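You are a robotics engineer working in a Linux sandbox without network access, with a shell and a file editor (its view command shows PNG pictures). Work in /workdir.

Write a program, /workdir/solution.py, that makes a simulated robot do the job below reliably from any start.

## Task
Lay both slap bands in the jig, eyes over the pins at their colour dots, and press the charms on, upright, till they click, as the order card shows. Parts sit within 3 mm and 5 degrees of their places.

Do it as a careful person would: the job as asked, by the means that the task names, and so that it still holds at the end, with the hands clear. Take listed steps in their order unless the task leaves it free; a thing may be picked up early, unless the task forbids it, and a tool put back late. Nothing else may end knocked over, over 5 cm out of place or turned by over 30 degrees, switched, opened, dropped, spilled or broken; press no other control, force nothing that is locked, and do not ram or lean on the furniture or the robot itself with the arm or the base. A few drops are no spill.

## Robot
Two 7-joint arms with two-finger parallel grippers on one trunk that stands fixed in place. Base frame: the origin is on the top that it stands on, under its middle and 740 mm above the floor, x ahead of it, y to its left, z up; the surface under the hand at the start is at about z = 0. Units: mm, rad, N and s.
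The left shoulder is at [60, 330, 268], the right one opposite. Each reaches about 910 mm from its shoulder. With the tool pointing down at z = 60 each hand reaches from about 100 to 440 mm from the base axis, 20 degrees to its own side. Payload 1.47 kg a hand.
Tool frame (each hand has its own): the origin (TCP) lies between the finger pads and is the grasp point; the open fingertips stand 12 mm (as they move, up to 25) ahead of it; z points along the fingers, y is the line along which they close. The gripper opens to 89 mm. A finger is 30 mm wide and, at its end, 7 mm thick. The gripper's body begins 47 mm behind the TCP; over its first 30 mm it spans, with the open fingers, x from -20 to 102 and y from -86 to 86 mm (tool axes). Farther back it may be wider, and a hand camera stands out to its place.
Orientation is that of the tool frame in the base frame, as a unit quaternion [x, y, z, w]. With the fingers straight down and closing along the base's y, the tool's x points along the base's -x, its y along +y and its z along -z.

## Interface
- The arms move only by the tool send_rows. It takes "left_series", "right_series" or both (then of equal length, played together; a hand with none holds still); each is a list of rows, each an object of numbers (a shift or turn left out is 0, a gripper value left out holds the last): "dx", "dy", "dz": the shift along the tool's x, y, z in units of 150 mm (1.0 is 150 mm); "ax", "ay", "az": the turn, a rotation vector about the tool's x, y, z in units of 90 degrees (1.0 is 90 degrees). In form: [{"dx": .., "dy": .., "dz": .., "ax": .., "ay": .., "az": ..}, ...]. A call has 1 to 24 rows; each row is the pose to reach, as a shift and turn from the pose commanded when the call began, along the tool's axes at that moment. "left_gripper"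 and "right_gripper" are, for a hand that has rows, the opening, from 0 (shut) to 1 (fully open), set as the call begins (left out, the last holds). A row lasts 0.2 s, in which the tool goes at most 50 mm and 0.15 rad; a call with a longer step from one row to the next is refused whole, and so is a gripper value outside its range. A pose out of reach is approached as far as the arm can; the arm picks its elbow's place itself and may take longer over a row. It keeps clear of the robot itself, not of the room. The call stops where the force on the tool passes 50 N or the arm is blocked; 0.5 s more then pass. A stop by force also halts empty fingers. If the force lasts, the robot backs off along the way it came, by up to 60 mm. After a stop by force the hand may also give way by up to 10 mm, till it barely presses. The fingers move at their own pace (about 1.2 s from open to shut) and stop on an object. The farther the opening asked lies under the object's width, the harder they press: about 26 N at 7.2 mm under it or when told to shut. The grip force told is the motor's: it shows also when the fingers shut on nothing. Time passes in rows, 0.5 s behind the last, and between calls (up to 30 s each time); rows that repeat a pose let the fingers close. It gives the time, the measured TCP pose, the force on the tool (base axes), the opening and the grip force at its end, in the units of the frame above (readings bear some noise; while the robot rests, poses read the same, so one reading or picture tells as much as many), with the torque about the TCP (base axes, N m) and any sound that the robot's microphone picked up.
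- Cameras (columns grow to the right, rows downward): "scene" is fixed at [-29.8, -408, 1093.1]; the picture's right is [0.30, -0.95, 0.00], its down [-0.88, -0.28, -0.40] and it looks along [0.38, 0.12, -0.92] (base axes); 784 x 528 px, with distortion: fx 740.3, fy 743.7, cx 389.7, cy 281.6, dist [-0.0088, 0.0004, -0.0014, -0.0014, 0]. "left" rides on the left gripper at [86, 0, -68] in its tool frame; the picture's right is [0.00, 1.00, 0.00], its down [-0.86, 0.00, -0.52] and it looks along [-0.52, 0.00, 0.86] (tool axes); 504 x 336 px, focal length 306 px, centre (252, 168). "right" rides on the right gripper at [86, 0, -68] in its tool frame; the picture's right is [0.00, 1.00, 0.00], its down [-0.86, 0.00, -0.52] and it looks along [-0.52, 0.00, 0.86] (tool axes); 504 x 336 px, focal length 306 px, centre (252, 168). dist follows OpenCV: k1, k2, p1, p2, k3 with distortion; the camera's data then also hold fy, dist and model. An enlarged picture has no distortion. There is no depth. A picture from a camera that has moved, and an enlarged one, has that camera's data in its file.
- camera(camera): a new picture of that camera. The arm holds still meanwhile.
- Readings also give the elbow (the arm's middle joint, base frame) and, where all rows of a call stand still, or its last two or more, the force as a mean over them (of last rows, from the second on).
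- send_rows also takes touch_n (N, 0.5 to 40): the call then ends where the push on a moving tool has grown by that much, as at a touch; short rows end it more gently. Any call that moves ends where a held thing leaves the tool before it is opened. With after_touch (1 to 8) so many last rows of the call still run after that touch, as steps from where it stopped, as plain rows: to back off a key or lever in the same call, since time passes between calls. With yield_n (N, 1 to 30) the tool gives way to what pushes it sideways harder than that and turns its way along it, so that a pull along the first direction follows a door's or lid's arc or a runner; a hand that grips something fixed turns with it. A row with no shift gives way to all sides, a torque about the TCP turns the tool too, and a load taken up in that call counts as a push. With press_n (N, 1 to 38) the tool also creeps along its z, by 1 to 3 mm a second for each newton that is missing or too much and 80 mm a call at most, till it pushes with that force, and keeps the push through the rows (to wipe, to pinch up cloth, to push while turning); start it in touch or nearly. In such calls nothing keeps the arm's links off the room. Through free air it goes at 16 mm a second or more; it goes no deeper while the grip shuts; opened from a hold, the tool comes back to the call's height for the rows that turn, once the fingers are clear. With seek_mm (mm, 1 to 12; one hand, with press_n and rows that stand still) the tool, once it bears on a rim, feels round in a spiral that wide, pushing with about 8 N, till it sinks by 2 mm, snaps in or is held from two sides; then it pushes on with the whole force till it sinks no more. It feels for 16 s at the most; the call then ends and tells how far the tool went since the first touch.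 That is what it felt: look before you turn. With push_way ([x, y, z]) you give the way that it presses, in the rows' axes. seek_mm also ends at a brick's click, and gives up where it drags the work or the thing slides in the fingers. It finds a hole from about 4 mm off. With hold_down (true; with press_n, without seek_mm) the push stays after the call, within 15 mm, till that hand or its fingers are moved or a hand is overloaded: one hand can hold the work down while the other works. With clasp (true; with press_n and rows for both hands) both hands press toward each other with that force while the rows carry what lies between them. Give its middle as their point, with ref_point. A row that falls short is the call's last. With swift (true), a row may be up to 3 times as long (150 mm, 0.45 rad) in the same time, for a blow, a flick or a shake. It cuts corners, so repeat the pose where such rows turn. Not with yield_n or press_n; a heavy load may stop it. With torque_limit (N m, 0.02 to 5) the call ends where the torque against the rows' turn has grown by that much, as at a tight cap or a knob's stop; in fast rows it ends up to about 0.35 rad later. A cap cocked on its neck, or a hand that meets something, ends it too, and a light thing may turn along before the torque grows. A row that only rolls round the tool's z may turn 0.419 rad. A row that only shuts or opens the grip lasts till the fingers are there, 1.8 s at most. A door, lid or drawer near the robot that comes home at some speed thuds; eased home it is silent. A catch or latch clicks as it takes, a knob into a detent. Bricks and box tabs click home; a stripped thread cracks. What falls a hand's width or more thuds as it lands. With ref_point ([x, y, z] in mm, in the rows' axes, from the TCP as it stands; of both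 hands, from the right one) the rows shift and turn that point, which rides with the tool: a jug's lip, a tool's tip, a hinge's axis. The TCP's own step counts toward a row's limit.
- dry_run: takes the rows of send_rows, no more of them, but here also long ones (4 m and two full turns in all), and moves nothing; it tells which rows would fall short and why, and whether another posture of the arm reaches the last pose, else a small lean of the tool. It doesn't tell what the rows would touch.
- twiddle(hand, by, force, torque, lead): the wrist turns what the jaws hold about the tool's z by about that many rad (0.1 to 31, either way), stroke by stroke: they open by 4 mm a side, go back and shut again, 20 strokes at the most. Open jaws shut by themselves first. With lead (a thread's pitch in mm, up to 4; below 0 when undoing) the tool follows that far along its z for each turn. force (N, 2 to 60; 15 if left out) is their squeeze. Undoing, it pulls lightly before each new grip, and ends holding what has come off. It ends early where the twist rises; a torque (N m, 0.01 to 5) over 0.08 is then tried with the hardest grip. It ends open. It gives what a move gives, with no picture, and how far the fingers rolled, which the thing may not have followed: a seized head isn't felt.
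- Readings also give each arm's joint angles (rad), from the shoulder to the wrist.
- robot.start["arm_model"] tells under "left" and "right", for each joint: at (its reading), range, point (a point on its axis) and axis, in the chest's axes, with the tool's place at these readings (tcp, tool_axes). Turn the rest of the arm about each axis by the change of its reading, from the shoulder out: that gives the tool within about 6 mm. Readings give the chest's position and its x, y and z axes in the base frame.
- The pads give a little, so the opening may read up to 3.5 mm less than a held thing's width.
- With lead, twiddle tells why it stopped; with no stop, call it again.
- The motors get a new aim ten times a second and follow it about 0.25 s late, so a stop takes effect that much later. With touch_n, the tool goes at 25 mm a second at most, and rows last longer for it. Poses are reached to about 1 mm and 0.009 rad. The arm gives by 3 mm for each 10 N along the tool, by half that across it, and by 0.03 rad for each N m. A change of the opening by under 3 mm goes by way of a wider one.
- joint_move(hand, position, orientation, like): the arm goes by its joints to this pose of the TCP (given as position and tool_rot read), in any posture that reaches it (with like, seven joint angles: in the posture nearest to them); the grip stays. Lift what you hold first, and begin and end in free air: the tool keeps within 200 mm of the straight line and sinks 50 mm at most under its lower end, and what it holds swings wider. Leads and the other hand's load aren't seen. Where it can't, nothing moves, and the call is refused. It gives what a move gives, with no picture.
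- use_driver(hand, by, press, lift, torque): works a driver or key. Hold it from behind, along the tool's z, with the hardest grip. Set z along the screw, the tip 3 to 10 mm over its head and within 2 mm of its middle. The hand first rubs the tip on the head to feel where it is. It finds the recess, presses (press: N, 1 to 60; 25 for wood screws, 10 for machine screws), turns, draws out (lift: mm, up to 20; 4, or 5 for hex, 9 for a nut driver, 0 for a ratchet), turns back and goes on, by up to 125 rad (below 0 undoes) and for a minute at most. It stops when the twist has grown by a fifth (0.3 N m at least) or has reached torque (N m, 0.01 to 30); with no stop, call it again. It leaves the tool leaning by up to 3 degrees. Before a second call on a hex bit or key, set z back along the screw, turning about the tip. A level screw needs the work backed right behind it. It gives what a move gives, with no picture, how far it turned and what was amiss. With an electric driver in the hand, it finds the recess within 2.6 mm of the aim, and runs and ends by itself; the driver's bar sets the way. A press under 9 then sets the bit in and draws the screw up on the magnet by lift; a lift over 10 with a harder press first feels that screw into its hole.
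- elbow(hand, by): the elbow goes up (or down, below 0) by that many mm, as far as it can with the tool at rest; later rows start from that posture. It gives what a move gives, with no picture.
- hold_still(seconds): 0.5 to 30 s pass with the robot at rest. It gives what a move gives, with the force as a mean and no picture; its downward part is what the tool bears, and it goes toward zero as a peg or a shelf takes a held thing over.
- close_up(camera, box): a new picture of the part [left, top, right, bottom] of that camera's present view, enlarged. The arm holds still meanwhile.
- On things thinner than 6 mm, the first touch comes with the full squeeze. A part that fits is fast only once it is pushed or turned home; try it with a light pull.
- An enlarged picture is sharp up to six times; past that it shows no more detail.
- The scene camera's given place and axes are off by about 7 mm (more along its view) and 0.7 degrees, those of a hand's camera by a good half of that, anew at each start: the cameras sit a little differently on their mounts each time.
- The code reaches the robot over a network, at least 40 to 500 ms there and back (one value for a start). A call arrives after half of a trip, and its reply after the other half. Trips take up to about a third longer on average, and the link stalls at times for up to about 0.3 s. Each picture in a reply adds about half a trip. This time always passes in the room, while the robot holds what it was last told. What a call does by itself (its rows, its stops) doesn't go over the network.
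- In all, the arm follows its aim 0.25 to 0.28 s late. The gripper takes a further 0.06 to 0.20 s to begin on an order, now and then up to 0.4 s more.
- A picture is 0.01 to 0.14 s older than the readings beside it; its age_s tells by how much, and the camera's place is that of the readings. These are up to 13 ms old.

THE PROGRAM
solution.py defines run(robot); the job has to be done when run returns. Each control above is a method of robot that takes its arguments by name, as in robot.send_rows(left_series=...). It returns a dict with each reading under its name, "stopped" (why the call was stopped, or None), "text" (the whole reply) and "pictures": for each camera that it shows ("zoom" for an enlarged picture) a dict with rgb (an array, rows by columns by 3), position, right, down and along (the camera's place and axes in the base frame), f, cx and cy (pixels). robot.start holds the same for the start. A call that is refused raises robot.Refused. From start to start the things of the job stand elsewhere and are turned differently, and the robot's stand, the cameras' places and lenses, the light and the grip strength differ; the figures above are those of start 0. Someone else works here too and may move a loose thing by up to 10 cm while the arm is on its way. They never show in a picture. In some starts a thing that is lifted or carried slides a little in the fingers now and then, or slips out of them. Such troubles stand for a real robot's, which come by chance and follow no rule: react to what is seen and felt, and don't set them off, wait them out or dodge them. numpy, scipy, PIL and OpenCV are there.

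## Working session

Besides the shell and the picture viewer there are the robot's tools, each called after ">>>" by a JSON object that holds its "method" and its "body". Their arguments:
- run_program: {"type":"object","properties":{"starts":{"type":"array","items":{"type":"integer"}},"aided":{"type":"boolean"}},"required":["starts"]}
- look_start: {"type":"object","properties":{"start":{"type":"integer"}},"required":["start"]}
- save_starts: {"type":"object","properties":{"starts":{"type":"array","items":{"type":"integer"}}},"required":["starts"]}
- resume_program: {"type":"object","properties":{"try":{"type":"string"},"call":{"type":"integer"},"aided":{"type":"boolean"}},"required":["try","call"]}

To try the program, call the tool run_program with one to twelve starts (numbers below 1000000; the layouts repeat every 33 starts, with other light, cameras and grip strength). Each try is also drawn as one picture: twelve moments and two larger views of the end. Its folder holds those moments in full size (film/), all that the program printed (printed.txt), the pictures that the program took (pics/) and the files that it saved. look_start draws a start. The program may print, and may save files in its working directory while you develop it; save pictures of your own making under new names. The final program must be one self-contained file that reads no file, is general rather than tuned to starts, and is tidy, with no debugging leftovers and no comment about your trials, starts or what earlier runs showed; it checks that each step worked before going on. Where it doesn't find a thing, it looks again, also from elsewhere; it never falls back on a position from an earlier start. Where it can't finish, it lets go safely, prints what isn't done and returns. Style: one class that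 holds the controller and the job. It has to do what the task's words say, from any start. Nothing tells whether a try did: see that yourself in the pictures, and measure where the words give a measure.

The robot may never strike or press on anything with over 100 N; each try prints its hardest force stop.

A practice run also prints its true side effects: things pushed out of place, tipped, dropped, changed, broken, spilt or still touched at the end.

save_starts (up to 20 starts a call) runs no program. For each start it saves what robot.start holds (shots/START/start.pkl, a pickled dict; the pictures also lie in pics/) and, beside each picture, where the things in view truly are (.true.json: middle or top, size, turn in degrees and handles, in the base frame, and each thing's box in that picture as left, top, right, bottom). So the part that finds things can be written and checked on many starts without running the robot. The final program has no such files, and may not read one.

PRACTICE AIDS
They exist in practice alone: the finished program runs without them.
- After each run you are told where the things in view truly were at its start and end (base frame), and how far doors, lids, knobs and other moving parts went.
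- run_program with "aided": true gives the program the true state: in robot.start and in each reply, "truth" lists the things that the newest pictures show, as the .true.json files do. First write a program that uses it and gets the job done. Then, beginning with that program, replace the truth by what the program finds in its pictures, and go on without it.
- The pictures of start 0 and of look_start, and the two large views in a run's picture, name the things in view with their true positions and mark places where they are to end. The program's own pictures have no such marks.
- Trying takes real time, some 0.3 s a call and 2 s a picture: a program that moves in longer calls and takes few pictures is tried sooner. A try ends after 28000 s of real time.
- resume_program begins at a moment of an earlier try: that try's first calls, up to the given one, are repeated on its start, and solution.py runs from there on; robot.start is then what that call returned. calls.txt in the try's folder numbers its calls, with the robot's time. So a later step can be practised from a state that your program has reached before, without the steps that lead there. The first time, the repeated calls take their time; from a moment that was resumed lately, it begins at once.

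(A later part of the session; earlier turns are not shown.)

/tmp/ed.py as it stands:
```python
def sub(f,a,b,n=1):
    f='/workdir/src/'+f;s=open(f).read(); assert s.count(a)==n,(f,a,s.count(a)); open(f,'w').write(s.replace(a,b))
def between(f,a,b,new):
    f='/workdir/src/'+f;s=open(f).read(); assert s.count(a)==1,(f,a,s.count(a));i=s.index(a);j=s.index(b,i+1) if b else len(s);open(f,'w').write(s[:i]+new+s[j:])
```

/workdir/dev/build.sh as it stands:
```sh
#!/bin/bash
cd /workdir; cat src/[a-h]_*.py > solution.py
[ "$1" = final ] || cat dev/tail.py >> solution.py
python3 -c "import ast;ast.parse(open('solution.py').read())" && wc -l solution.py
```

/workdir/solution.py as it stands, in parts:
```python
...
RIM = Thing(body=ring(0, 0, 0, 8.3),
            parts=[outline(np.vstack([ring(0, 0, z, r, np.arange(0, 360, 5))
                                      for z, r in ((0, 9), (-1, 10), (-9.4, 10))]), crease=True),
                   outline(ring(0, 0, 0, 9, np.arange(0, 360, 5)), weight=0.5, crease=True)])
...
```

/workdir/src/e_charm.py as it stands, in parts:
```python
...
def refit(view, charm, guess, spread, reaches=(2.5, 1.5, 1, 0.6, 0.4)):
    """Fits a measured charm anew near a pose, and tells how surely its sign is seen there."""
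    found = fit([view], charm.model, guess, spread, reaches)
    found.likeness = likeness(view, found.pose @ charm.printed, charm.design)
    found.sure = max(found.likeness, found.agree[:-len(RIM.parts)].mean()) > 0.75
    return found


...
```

```bash
cd /workdir; sed -n 1,24p src/f_ctrl.py; sed -n 38,353p src/f_ctrl.py
```

```text
# ---------------------------------------------------------------- the robot and the job

OPEN, CHARM_OPENING, BAND_OPENING = 89.0, 32.0, 36.0
CARRY, HOVER, AIRY, HIGH = 82.0, 100.0, 220.0, 340.0
NEAR, FAR, ROLL = 212.0, 700.0, rad(165)
FLIP = rad(140)
WRIST = lattice((-75, 0, 60, 110), (-55, 0, 55), (-110, -160, -210))
BAND_HOLDS = (0, -20, 20, -44, 44, -70, 70, -94, 84)
PUSHES = (18.0, 26.0, 34.0)
ATTEMPTS = 8


@lru_cache(maxsize=None)
def hand_corners(opening):
    """Points on the outside of the hand and its camera, in tool axes."""
    wide = 42 + opening / 2
    return np.vstack([finger_corners(opening, 1), finger_corners(opening, -1),
                      lattice((-20, 0, 20), np.linspace(-wide, wide, 5), (-47, -77)),
                      lattice((60, 102), (-45, 0, 45), (-47, -77))])


def underfoot(pose, obstacles, margin=1.5):

    An arm works in one of three postures: 0 is the plain one; in 1 and -1 the wrist is flipped
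    outward, one way round or the other, so that the hand reaches close to the arm's own stand.
    """

    def __init__(self, robot):
        self.robot, self.now = robot, robot.start
        self.base = {hand: np.array(robot.start['arm_model'][hand]['point'][0][:2]) for hand in SIDE}
        self.seat = {hand: np.eye(4) for hand in SIDE}
        self.mount, self.sightings = {}, {hand: {} for hand in SIDE}
        for hand in SIDE:
            self.place_camera(hand, robot.start['pictures'][hand])
        self.aim = {hand: self.pose(hand) for hand in SIDE}
        self.posture, self.barred = dict.fromkeys(SIDE, 0), []
        self.hand, self.held, self.stud = 'left', None, Thing()
        self.jig, self.jig_known = None, False
        self.card = self.table = self.room = None
        self.table_colour, self.calibrated = {}, set()
        self.lanes = [Thing(y=y, colour=None, band=None, laid=False, done=False, failures=0) for y in LANES]
        self.slots, self.designs, self.charms, self.fallen, self.views, self.leads = [], [], [], [], [], []
        self.spots, self.surveys, self.tips, self.reviewed = np.empty((0, 3)), 0, 0, False

    # ------------------------------------------------------------ what an arm can do

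    def pose(self, hand=None):
        hand = hand or self.hand
        return frame(self.now[hand + '_position'], Rotation.from_quat(self.now[hand + '_tool_rot']).as_rotvec())

    def opening(self, hand=None):
        return self.now[(hand or self.hand) + '_width']

    def spoke(self, hand, pose):
        """The way from an arm's stand to its wrist."""
        return pose[:2, 3] - 247 * pose[:2, 2] - self.base[hand]

    def bearing(self, hand, pose):
        return np.arctan2(*self.spoke(hand, pose)[::-1])

    def roll(self, hand, pose, posture=0):
        """The tool's yaw against the arm's direction, outward positive, within the wrist's one full turn."""
        yaw = np.arctan2(pose[0, 1], -pose[1, 1])
        return wrap(SIDE[hand] * (yaw - self.bearing(hand, pose)) - posture * FLIP) + posture * FLIP

    def posture_for(self, hand, *poses):
        nearest = min(poses, key=lambda pose: norm(self.spoke(hand, pose)))
        return 0 if norm(self.spoke(hand, nearest)) > NEAR else 1 if self.roll(hand, nearest) > 0 else -1

    def slack(self, hand, pose, posture):
        """About how many mm this pose lies inside what the arm reaches."""
        radius, roll = norm(self.spoke(hand, pose)), self.roll(hand, pose, posture)
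        limits = (norm(self.spoke(OTHER[hand], pose)) - 185,
                  60 * (ROLL - abs(roll - posture * np.interp(radius, (200, 300), (FLIP, rad(170))))))
        if not posture:
            return min(*limits, radius - NEAR, FAR - radius)
        swing = np.interp(radius, (130, 260, 420), (1.3, 0.87, 0.52)) + posture * SIDE[hand] * self.bearing(hand, pose)
        return min(*limits, 100 * swing, radius - np.clip(109 + 40 * abs(wrap(roll)), 129, 182), 420 - radius,
                   440 - pose[0, 3])

    def free(self, hand, poses, opening, load=None):
        """Whether a hand and its load keep off the card, the stands and the other arm in all these poses."""
        corners = hand_corners(round(opening)) if load is None else np.vstack([hand_corners(round(opening)), load])
        points = np.vstack([carry(pose, corners) for pose in poses])
        low, high = points[points[:, 2] < 330, :2], points[points[:, 2] > 230, :2]
        pillars = [(low, base, 62) for base in self.base.values()]
        pillars += [(low, (0, 0), 55), (high, self.base[OTHER[hand]], 145)]
        if any((norm(places - axis, axis=1) < radius).any() for places, axis, radius in pillars):
            return False
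        if self.card is None:
            return True
        points = np.vstack([points] + [carry(pose, WRIST) for pose in poses])
        local = carry(inv(self.card), points)
        beside = (local[:, 0] < CARD_FACE[0, 0] - 10) | (local[:, 0] > CARD_FACE[-1, 0] + 10)
        return bool((beside | (local[:, 2] > 10) | (points[:, 2] > carry(self.card, CARD_FACE)[:, 2].max() + 20)).all())

    def within(self, hand, pose, opening, posture=0, load=None):
        """Whether this hand should be able to come down to the pose, and has not failed to."""
        return (self.slack(hand, pose, posture) > 0
                and not any(who == hand and apart(pose, bad) < 10 and abs(wrap(heading(pose) - heading(bad))) < 0.3
                            for who, bad in self.barred)
                and self.free(hand, [raised(pose, by) for by in (0, 35, 70)], opening, load))

    # ------------------------------------------------------------ moving

    def line(self, hand, start, goal, step=45.0, posture=None):
        """Poses from start to goal, a row apart; they bend round the arm's stand and slow down at the end.

        The tool turns the short way or, given a posture, the way that the wrist can.
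        """
        turns = [SIDE[hand] * self.roll(hand, pose, posture or 0) + self.bearing(hand, pose) for pose in (start, goal)]
        yaw = wrap(turns[1] - turns[0]) if posture is None else turns[1] - turns[0]
        lean = turn_between(level((0, 0, 0), yaw) @ start, goal)
        places = np.linspace(start[:3, 3], goal[:3, 3], 60)
        spokes = places[:, :2] - self.base[hand]
        radii = norm(spokes, axis=1)
        places[:, :2] += spokes * np.maximum(min(radii[0], radii[-1], 300) / radii - 1, 0)[:, None]
        run = np.r_[0, np.cumsum(norm(np.diff(places, axis=0), axis=1) + 1e-9)]
        count = max(1, np.ceil(run[-1] / step), np.ceil((abs(yaw) + norm(lean)) / 0.145))
        poses = []
        for share in np.r_[np.arange(1, count), count - 0.35, count] / count:
            pose = level((0, 0, 0), yaw * share) @ start @ frame(turn=lean * share)
            pose[:3, 3] = [np.interp(share * run[-1], run, column) for column in places.T]
            poses.append(pose)
        return poses

    def routes(self, goal, opening):
        """Ways up, across and to the goal that keep the working hand and its load off the room."""
        def moved(pose, x=None, z=0.0):
            return frame((0 if x is None else x - pose[0, 3], 0, max(0.0, z - pose[2, 3]))) @ pose

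        start = self.aim[self.hand]
        load = carry(self.held.grasp, self.held.points) if self.held else None
        if apart(start, goal) < 6 and norm(turn_between(start, goal)) < 0.1:
            yield self.line(self.hand, start, goal, 30.0)
        for z in (CARRY, HIGH):
            first, last = moved(start, z=z), moved(goal, z=z)
            for vias in ([], [moved(first, 340)], [moved(last, 340)], [moved(first, 340), moved(last, 340)]):
                stops = [start, first, *vias, last, goal]
                legs = [self.line(self.hand, a, b, posture=self.posture[self.hand])
                        if np.abs(a - b).max() > 1e-6 else [] for a, b in zip(stops, stops[1:])]
                if self.free(self.hand, sum(legs[1:], [goal]), opening, load):
                    yield sum(legs, []) or [goal]

    @staticmethod
    def rows(origin, poses):
        rows, last = [], np.zeros(3)
        for pose in poses:
            turn = turn_between(origin, pose)
            lap = 2 * np.pi * turn / max(norm(turn), 1e-9)
            last = min((turn, turn - lap, turn + lap), key=lambda other: norm(other - last))
            step = np.r_[carry(inv(origin), pose[:3, 3]) / 150, last / (np.pi / 2)]
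            rows.append(dict(zip(('dx', 'dy', 'dz', 'ax', 'ay', 'az'), map(float, step))))
        return rows

    def reachable(self, poses):
        """Asks the robot whether the working hand could follow these poses from where it is."""
        few = poses[::-1][::len(poses) // 24 + 1][::-1]
        try:
            reply = self.robot.dry_run(**{self.hand + '_series': self.rows(self.aim[self.hand], few)})
        except self.robot.Refused:
            return False
        return 'short' not in reply['text']

    def play(self, paths, opening=None, **options):
        """Sends each hand along its poses and minds what is heard and felt. Returns whether they ran to the end."""
        count = max(map(len, paths.values()))
        paths = {hand: [self.aim[hand]] + poses + poses[-1:] * (count - len(poses)) for hand, poses in paths.items()}
        for first in range(0, count, 20):
            call = {hand + '_series': self.rows(poses[first], poses[first + 1:first + 21])
                    for hand, poses in paths.items()}
            if opening is not None:
                call.update({hand + '_gripper': opening / OPEN for hand in paths})
            self.now = self.robot.send_rows(**call, **options)
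            heard = self.now['text'].partition('heard')[2].partition('\n')[0]
            if 'snap' in heard or 'pop' in heard:
                self.stud.clicked = heard.rfind('snap') > heard.rfind('pop')
            if self.now['stopped']:
                break
        for hand, poses in paths.items():
            self.follow(hand, poses[-1], unsure=self.now['stopped'] or 'press_n' in options)
        self.mind_load()
        misses = [norm(self.pose(hand)[:3, 3] - poses[-1][:3, 3]) for hand, poses in paths.items()]
        return not self.now['stopped'] and max(misses) < 12

    def mind_load(self):
        if self.held and ('left the tool' in (self.now['stopped'] or '') or self.opening() < self.held.width - 5):
            self.held = None
            self.leads.append(self.pose())
            raise RuntimeError('the thing slipped out of the fingers')

    def follow(self, hand, goal, unsure):
        """Updates the pose about which the hand's landings scatter; short moves average the scatter out."""
        miss = carry(inv(goal), self.pose(hand)[:3, 3])
        share = 1.0 if unsure or norm(miss) > 3 else min(1.0, 0.4 + norm(goal[:3, 3] - self.aim[hand][:3, 3]) / 200)
        self.aim[hand] = goal @ frame(share * miss, share * turn_between(goal, self.pose(hand)))

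    def move(self, goal, step=45.0, **options):
        return self.play({self.hand: self.line(self.hand, self.aim[self.hand], goal, step)}, **options)

    def rise(self, height, step=45.0):
        if self.aim[self.hand][2, 3] < height - 3:
            self.move(raised(self.aim[self.hand], height - self.aim[self.hand][2, 3]), step)

    def grip(self, opening):
        self.play({self.hand: [self.aim[self.hand]]}, opening)

    def settle(self, goal, points, tolerance):
        """Corrects the hand till these points of it (tool axes) stand over their places at the goal."""
        for _ in range(3):
            if norm((carry(self.aim[self.hand], points) - carry(goal, points))[:, :2], axis=1).max() > tolerance:
                self.move(goal)

    def drifted(self):
        """Whether the working arm's elbow and wrist have wandered far from their posture."""
        joints = self.now[self.hand + '_joint angles']
        return abs(joints[2]) > 1.1 or abs(joints[4] - np.pi * self.posture[self.hand]) > 1.0

    def take_posture(self, posture, goal):
        """Sets the joints anew, in free air on the arm's own side, with the wrist turned as for the goal."""
        hand, side = self.hand, SIDE[self.hand]
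        place = np.r_[self.base[hand] + (237, side * 166), AIRY]
        ahead = self.bearing(hand, frame(place))
        roll = np.clip(self.roll(hand, goal, posture), 3.0 * posture - 2.8, 3.0 * posture + 2.8)
        there = tool(place, ahead + side * self.roll(hand, self.pose()))
        if not self.try_routes(there):
            self.rise(AIRY)
        like = [0.6 * posture - side * ahead, -0.3, -0.5 * posture, 2.4, 2.95 * posture,
                0.9 - 1.8 * abs(posture), roll - 2.9 * posture]
        turn = Rotation.from_matrix(tool(place, ahead + side * roll)[:3, :3]).as_quat()
        for _ in range(10):
            with suppress(self.robot.Refused):
                self.now = self.robot.joint_move(hand=hand, position=place.tolist(), orientation=turn.tolist(),
                                                 like=[float(angle) for angle in like])
                break
        wrist = self.now[hand + '_joint angles'][4]
        self.aim[hand], self.posture[hand] = self.pose(), int(np.sign(wrist)) * (abs(wrist) > np.pi / 2)
        self.mind_load()
        if self.now['stopped']:
            raise RuntimeError(f"the change of posture ended early: {self.now['stopped']}")

    def try_routes(self, goal, opening=None, onward=None):
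        """Goes to the goal by the first route that the arm agrees to, along with a further pose behind it."""
        further = [] if onward is None else self.line(self.hand, goal, onward)
        for poses in islice(self.routes(goal, opening or self.opening()), 3):
            if self.reachable(poses + further):
                if not self.play({self.hand: poses}, opening):
                    self.barred.append((self.hand, goal))
                    raise RuntimeError(f"the move ended early: {self.now['stopped'] or 'out of reach'}")
                return True
        return False

    def go(self, goal, opening=None, onward=None, posture=None):
        """Brings the working hand to the goal, by way of a new posture if need be. Returns whether it could."""
        stale = posture != self.posture[self.hand] or self.drifted() and apart(self.pose(), goal) > 60
        if (posture is None or not stale) and self.try_routes(goal, opening, onward):
            return True
        posture = self.posture_for(self.hand, goal) if posture is None else posture
        self.take_posture(posture, goal)
        return self.posture[self.hand] == posture and self.try_routes(goal, opening, onward)

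    def travel(self, goal, opening=None, onward=None, posture=None):
        if not self.go(goal, opening, onward, posture):
            self.barred.append((self.hand, goal))
            raise RuntimeError('no way to the next pose')

    def park(self, hand):
        goal = tool(np.r_[self.base[hand] + (50, SIDE[hand] * 390), 300], SIDE[hand] * rad(60))
        if apart(self.pose(hand), goal) > 20:
            self.hand = hand
            if not self.go(goal, posture=0):
                raise RuntimeError(f'the {hand} hand could not be parked')

    def use(self, hand):
        """Parks the other hand and makes this the working one."""
        self.park(OTHER[hand])
        self.hand = hand

    @contextmanager
    def other_hand(self):
        """Lets the other hand work for a while, as this one keeps its load."""
        hand, held = self.hand, self.held
        self.hand, self.held = OTHER[hand], None
        try:
            yield
        finally:
            self.hand, self.held = hand, held

    # ------------------------------------------------------------ looking

    def place_camera(self, hand, picture):
        """The pose told for a picture's camera, less the steady offset that it shows against the tool's readings."""
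        told, pose = camera_pose(picture), self.pose(hand)
        self.sightings[hand][pose.tobytes()] = (told[:3, 3] - carry(pose, CAMERA_PLACE), turn_between(pose, told))
        offset, turn = np.median(list(self.sightings[hand].values()), 0)
        self.mount[hand] = frame(CAMERA_PLACE, turn)
        return frame(-offset) @ told

    def look(self, point=None, zoom=1.0, hand=None):
        """A picture of a hand's camera, enlarged about a point, with the fingers left out."""
        hand = hand or self.hand
        box = np.r_[0, 0, PICTURE]
        if point is not None:
            whole = self.robot.start['pictures'][hand]
            seen = carry(inv(self.pose(hand) @ self.mount[hand] @ self.seat[hand]), point)
            half = PICTURE / 2 / zoom
            middle = np.clip(seen[:2] / max(seen[2], 1) * whole['f'] + (whole['cx'], whole['cy']), half, PICTURE - half)
            box = np.round(np.r_[middle - half, middle + half])
        picture = self.robot.close_up(camera=hand, box=[int(edge) for edge in box])['pictures']['zoom']
        view = make_view(picture, self.place_camera(hand, picture), self.seat[hand])
        view.hand, view.tool = hand, view.told @ inv(self.mount[hand])
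        margin = 1.0 if hand in self.calibrated else 5.0
        for side in (1, -1):
            hide(view, carry(view.tool, finger_corners(self.opening(hand), side)), margin)
        return view

    def camera_at(self, hand, place, yaw, pitch):
        pose = tool((0, 0, 0), yaw, pitch)
        return frame(place - carry(pose, self.mount[hand][:3, 3])) @ pose

    def aimed(self, hand, point, distance, yaw, pitch=0.0):
        """The tool pose that shows a point at this distance, above the fingers in the picture."""
        way = carry(tool((0, 0, 0), yaw, pitch), (-np.sin(rad(24)), 0, np.cos(rad(24))))
        return self.camera_at(hand, point - distance * way, yaw, pitch)

    def look_down_on(self, point, distance, yaw=0.0, period=rad(30), pitch=rad(15)):
        """Takes a picture of a point from above, if it can with this pitch and this yaw plus any number of periods."""
        stations = []
        for hand, turn, lean in product(SIDE, rad(np.arange(0, 360, 30)), rad([0, -15, -30])):
            goal = self.aimed(hand, point, distance, yaw + turn, pitch + lean)
            if self.within(hand, goal, OPEN):
                effort = 0.2 * abs(self.roll(hand, goal) - self.roll(hand, self.pose(hand))) + 0.8 * (hand != self.hand)
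                stations.append((effort + 2 * abs(wrap(turn, period)) + 2 * abs(lean), hand, goal))
        for _, hand, goal in sorted(stations, key=lambda station: station[0])[:5]:
            self.use(hand)
            if self.go(goal, OPEN, posture=0):
                return self.look()
        raise LookupError('no camera can be brought there')
```

```bash
cd /tmp; cat > /tmp/e1.py <<'E'
from ed import *
sub('e_charm.py',"    found.sure = max(found.likeness, found.agree[:-len(RIM.parts)].mean()) > 0.75\n",
"    found.sure = found.likeness > (0.45 if found.agree[:-len(RIM.parts)].mean() > 0.75 else 0.75)\n")
E
python3 /tmp/e1.py; cd /workdir; dev/build.sh final; python3 /tmp/undef.py; grep -n "open(\|pickle\|import os\|truth\|print(" solution.py; awk 'length>120' solution.py | wc -l; tail -5 solution.py; grep -n "#" solution.py | grep -v -- "-----"
```

```text
2012 solution.py
undefined set()
unused {None, '_', '__init__'}
self? set()
long []
1463:                print('While recovering:', trouble)
1991:                print('Setback:', trouble)
2003:                print('While parking:', trouble)
2008:        print('Not done: ' + ', '.join(missing) if missing else 'Both bands are laid and all charms are on.')
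0
        print('Not done: ' + ', '.join(missing) if missing else 'Both bands are laid and all charms are on.')


def run(robot):
    Bracelets(robot).run()
```

```bash
cd /workdir; cat src/g_find.py
```

```text
    # ------------------------------------------------------------ finding

    def survey(self, for_charms=False):
        """Looks over the whole table with both cameras, each time from somewhat other places."""
        x, shift = ((385, 0), (430, 90), (330, 45), (470, 140))[self.surveys % 4]
        self.surveys += 1
        self.views = []
        for hand in sorted(SIDE, key=lambda hand: hand != self.hand):
            self.hand = hand
            if self.posture[hand] or self.drifted():
                self.take_posture(0, self.pose())
            self.rise(HIGH)
        if for_charms:
            self.charms, self.fallen, self.spots = [], [], np.empty((0, 3))
        for y in (660 + shift / 3, 400 + shift, 140 + shift, 140)[:4 if shift else 3]:
            goals = {hand: self.camera_at(hand, (x, side * y, 440), -side * np.pi / 2, rad(24))
                     for hand, side in SIDE.items()}
            for _ in range(2):
                paths = {hand: self.line(hand, self.aim[hand], goal, posture=0) for hand, goal in goals.items()}
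                if self.play(paths, OPEN):
                    break
            for hand in SIDE:
                self.views.append(self.look(hand=hand))
                if for_charms:
                    self.scan(self.views[-1])
        if self.table_colour:
            self.map_table()

    def map_table(self):
        """Maps the table's extent and how far each place on it is from anything that lies there."""
        bare = mosaic(self.views, [bare_table(view, self.table_colour[view.hand]) for view in self.views], 0.0) > 0.5
        labels, _ = ndimage.label(ndimage.binary_opening(bare, iterations=3))
        sizes = np.bincount(labels.ravel())
        sizes[0] = 0
        ours = np.isin(labels, [label for label in np.nonzero(sizes > 1000)[0]
                                if norm(MAP[labels == label] - self.jig[:2, 3], axis=1).min() < 250])
        if ours.any():
            stands = np.any([norm(MAP - base, axis=2) < 90 for base in self.base.values()], 0)
            hull = cv2.convexHull(cv2.findNonZero((ours | stands).astype(np.uint8)))
            self.table = cv2.fillConvexPoly(np.zeros(ours.shape, np.uint8), hull, 1)
            self.room = ndimage.distance_transform_edt(ours) * MAP_STEP

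    def note_jig(self, pose):
        self.jig, self.jig_known = level((*pose[:2, 3], JIG_TOP), heading(pose)), True

    def find_jig(self):
        for lane in self.lanes:
            lane.done = False
        for _ in range(3):
            self.survey()
            found = locate_jig(self.views)
            if found and found.score > 0.45:
                guess = level((*found.pose[:2, 3], JIG_TOP), heading(found.pose))
                view = self.look_down_on(guess[:3, 3], 400)
                found = fit([view], JIG, guess, (9, 9, 5, .4, .4, 3), (10, 7, 4, 3, 2))
                if found.score > 0.45 and found.seen[1:3].all():
                    if not self.slots:
                        for lane, dot in zip(self.lanes, DOTS):
                            lane.colour = colour_at([view], carry(found.pose, ring(*dot, 2.0)))
                    self.note_jig(found.pose)
                    return
        raise RuntimeError('the jig was not found')

    def calibrate(self, hand):
        """Finds how this hand's camera truly sits, from views of the jig all round."""
        self.use(hand)
        views, ahead = [], self.bearing(hand, self.jig)
        rounds = ((-125, 0), (-60, 22), (0, 0), (60, -10), (125, 20)), ((95, 0), (30, 15), (-30, -10), (-95, 15))
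        for stations in rounds:
            for roll, pitch in stations:
                goal = self.aimed(hand, self.jig[:3, 3], 310, ahead + rad(roll), rad(pitch))
                if self.within(hand, goal, OPEN) and self.go(goal, OPEN, posture=0):
                    views.append(self.look())
            if len(views) >= 4:
                break
        found = fit(views, JIG, self.jig, (10, 10, .3, .05, .05, 3), (10, 8, 6, 4, 3, 2, 1.5, 1), calibrate=True)
        if len(views) < 2 or found.score < 0.5:
            self.jig_known = False
            raise RuntimeError('the jig was not where it had been seen')
        self.seat[hand] = found.seat
        self.note_jig(found.pose)
        self.table_colour[hand] = colour_at(views, carry(self.jig, ring(0, 0, -JIG_TOP, 1) * (190, 130, 1)))
        self.calibrated.add(hand)
        for view in self.views:
            view.eye = view.told @ self.seat[view.hand]

    def read_card(self):
        """Finds the card and takes from it the sign for each stud."""
        middles = card_guesses(self.views, [lane.colour for lane in self.lanes])
        stations = (0, 350), (70, 380), (-70, 380), (0, 420), (140, 330), (-140, 330)
        for middle, (aside, back) in [*product(middles[:1], stations), *product(middles[1:], stations[:2])]:
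            place = np.r_[middle + (-back, aside), 380]
            for hand in sorted(SIDE, key=lambda h: abs(norm(place[:2] - self.base[h]) - 350)):
                goal = self.camera_at(hand, place, np.pi - np.arctan2(aside, back), -rad(31))
                self.use(hand)
                if place[0] > 0 and abs(self.roll(hand, goal)) < rad(172) and self.go(goal, OPEN, posture=0):
                    if self.read_discs():
                        return
                    break
        self.jig_known = False
        raise RuntimeError('the order card could not be read')

    def read_discs(self):
        view = self.look()
        found = locate_card(view, [lane.colour for lane in self.lanes])
        if found is None:
            return False
        card, rows = found
        foot = carry(card, CARD_FACE[::2]).mean(0)
        self.card = frame(ground(view, project(view, foot)[0], 0.0) - foot) @ card
        designs, slots = [], []
        for lane, row in zip(self.lanes, rows):
            for x, place in zip(STUDS_X, row):
                disc = card @ frame(place)
                design = read_design(self.look(disc[:3, 3], 5.0), disc)
                if design is None:
                    return False
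                known = [d for d in designs if mismatch(d, design) < 0.15 and same_colours(d.contrast, design.contrast)]
                designs += [] if known else [design]
                slots.append(Thing(lane=lane, x=x, design=(known or [design])[0],
                                   charm=None, clicked=False, done=False, failures=0))
        self.designs, self.slots = designs, slots
        return True

    def find_band(self, lane):
        """Looks for a lane's band: where something was lost, where the last survey showed it, then anew."""
        for attempt in range(3):
            if attempt:
                self.survey()
            for view in self.views:
                hide(view, carry(self.card, CARD_FACE), 8)
            guesses, self.leads = self.leads + band_guesses(self.views, lane.colour)[:2], []
            for guess in guesses:
                for distance in (320, 360):
                    view = self.look_down_on(np.r_[guess[:2, 3], JIG_TOP], distance, heading(guess) + np.pi / 2, np.pi)
                    hide(view, carry(self.card, CARD_FACE), 8)
                    band = locate_band(view, lane.colour)
                    if band is not None:
                        return band
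                    guess = next(iter(band_guesses([view], lane.colour)), None)
                    if guess is None:
                        break
        raise RuntimeError('a band was not found')

    def fit_band(self, views, lane, guess, spread, reaches=(5, 3, 2, 1, 0.7), model=BAND):
        """Fits a lane's band, leaving out the charms that are on it."""
        views = [Thing(**{**vars(view), 'clear': view.clear.copy()}) for view in views]
        for view, slot in product(views, self.slots):
            if slot.charm and slot.lane is lane:
                hide(view, carry(guess @ frame((slot.x, 0, CHARM_THICK)), CHARM_BODY), 1.0)
        return fit(views, Thing(**vars(model), colour=lane.colour), guess, spread, reaches)

    def follow_jig(self, view):
        """Updates the jig's pose, for it slides under small pushes."""
        for reaches in ((3, 2, 1, 0.7), (12, 8, 5, 3, 2, 1, 0.7)):
            found = fit([view], JIG, self.jig, (reaches[0], reaches[0], .3, .1, .1, reaches[0] / 3), reaches)
            if found.score > 0.55 or (found.agree[1:] > 0.55).sum() >= 3:
                self.note_jig(found.pose)
                return
        if (found.seen[1:] > 5).sum() >= 3:
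            self.jig_known = False
            raise RuntimeError('the jig is no longer where it was seen')

    def over_jig(self, place, margin=0.0):
        return bool((np.abs(carry(inv(self.jig), place)[:2]) < np.add((140, 75), margin)).all())

    def laid_band(self, view, lane, height_spread=0.2):
        """Fits a band that is thought to lie flat in its lane."""
        spread = (2, 2, height_spread, .1, .1, 1)
        return self.fit_band([view], lane, self.lane_pose(lane), spread, (4, 2.5, 1.5, 1, 0.7), LAID_BAND)

    def search(self, place):
        """Looks for charms round a place where one was lost."""
        self.scan(self.look_down_on(np.r_[place[:2], CHARM_THICK], 340), place)

    def scan(self, view, near=None):
        """Enlarges each spot of this view that may be a charm and notes the charms of the order."""
        at_foot = foot_spots(view, self.card)
        hide(view, carry(self.card, CARD_FACE), 8)
        places, strengths = spots(view, CHARM_WIDTH, CHARM_THICK)
        places, strengths = np.vstack([places, at_foot]), np.r_[strengths, np.full(len(at_foot), 0.06)]
        wanted = (on_map(self.table, places) > 0.5) & (strengths > (0.05 if self.surveys < 3 else 0.035))
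        for base in self.base.values():
            wanted &= norm(places[:, :2] - base, axis=1) > 80
        if near is not None:
            wanted &= norm(places[:, :2] - near[:2], axis=1) < 170
        self.spots = np.vstack([self.spots, places[wanted & (strengths > 0.075)]])
        taken = [self.slot_pose(slot)[:3, 3] for slot in self.slots if slot.charm]

        def known(place):
            pixel, distance = project(view, place)
            others = taken + [carry(charm.pose, CHARM_MIDDLE) for charm in self.charms + self.fallen]
            return any(norm(pixel - project(view, other)[0]) < 16 * view.f / distance for other in others)

        for index in np.nonzero(wanted)[0]:
            if not wanted[index] or known(places[index]):
                continue
            distance = project(view, places[index])[1]
            zoom = self.look(places[index], min(6.0, distance / 60), view.hand)
            shown = wanted & [visible(zoom, project(zoom, ring(*place, 16))[0]).all() for place in places]
            wanted &= ~shown
            for charm in recognise(zoom, self.designs, distance):
                charm.pose = at_height(zoom, charm.pose, size_up(zoom, charm).pose[2, 3].clip(10, 33))
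                noted = taken + [other.pose[:3, 3] for other in self.charms]
                if all(norm(charm.pose[:2, 3] - place[:2]) > 12 for place in noted):
                    charm.clutter = self.clutter(zoom, charm.pose)
                    self.charms.append(charm)
            for place in places[shown]:
                height = CHARM_THICK + JIG_TOP * self.over_jig(place)
                pose = None if known(place) else find_fallen([zoom], ground(zoom, project(zoom, place)[0], height))
                if pose is not None:
                    middle = carry(pose, CHARM_MIDDLE)
                    shift = ground(zoom, project(zoom, middle)[0], height) - middle
                    self.fallen.append(Thing(pose=frame(shift) @ pose))
        self.fallen += [Thing(pose=frame(place - CHARM_MIDDLE)) for place in at_foot if not known(place)]

    def clutter(self, view, pose):
        """Points round a charm where the view shows something else than the bare table."""
        points = lattice(*[np.arange(-36, 37, 2.0)] * 2, [0]) + (*pose[:2, 3], BOARD_TOP / 2)
        others = Thing(**{**vars(view), 'clear': view.clear.copy()})
        hide(others, carry(pose, CHARM_BODY), 2.5)
        pixels, _ = project(view, points)
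        bare = bare_table(view, self.table_colour[view.hand])
        covered = ndimage.binary_opening(~bare & (others.clear > 0.5), iterations=2)
        return points[sample(covered.astype(np.float32), pixels) > 0.5] + (0, 0, BOARD_TOP / 2)

    def measure_charm(self, design, point):
        """The charm of this design near a point under the hand, or None."""
        view = self.look(point, 3.0)
        taken = [project(view, self.slot_pose(slot)[:3, 3])[0] for slot in self.slots if slot.charm]
        pixel, distance = project(view, point)
        found = [charm for charm in recognise(view, self.designs, distance) if charm.design is design
                 and all(norm(charm.pixel - other) > 8 * view.f / distance for other in taken)]
        if not found:
            return None
        charm = size_up(view, min(found, key=lambda c: norm(c.pixel - pixel)))
        charm.pose = at_height(view, charm.pose, charm.pose[2, 3] - min(0.0, carry(charm.pose, CHARM_BODY)[:, 2].min()))
        if tilt(charm.pose) < LEANING and charm.pose[2, 3] < CHARM_LEVELS[1]:
            board = (norm(self.clutter(view, charm.pose)[:, :2] - charm.pose[:2, 3], axis=1) < 20).sum()
            height = charm.pose[2, 3] + np.interp(board, (0, 80), (-2.5, 2.5))
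            charm.pose = at_height(view, charm.pose, np.clip(height, *CHARM_LEVELS[:2]))
        charm.pose = laid_flat(view, charm.pose, CHARM_LEVELS)
        charm.clutter = self.clutter(view, charm.pose)
        return charm

    def lane_pose(self, lane):
        return self.jig @ frame((0, lane.y, BAND_THICK))

    def slot_pose(self, slot):
        return self.lane_pose(slot.lane) @ frame((slot.x, 0, CHARM_THICK))
```

```bash
cd /workdir; cp -r src src_v12; cp solution.py dev/final_v12.py; md5sum solution.py
```

```text
13e329be09b941bef97579799e545624  solution.py
```

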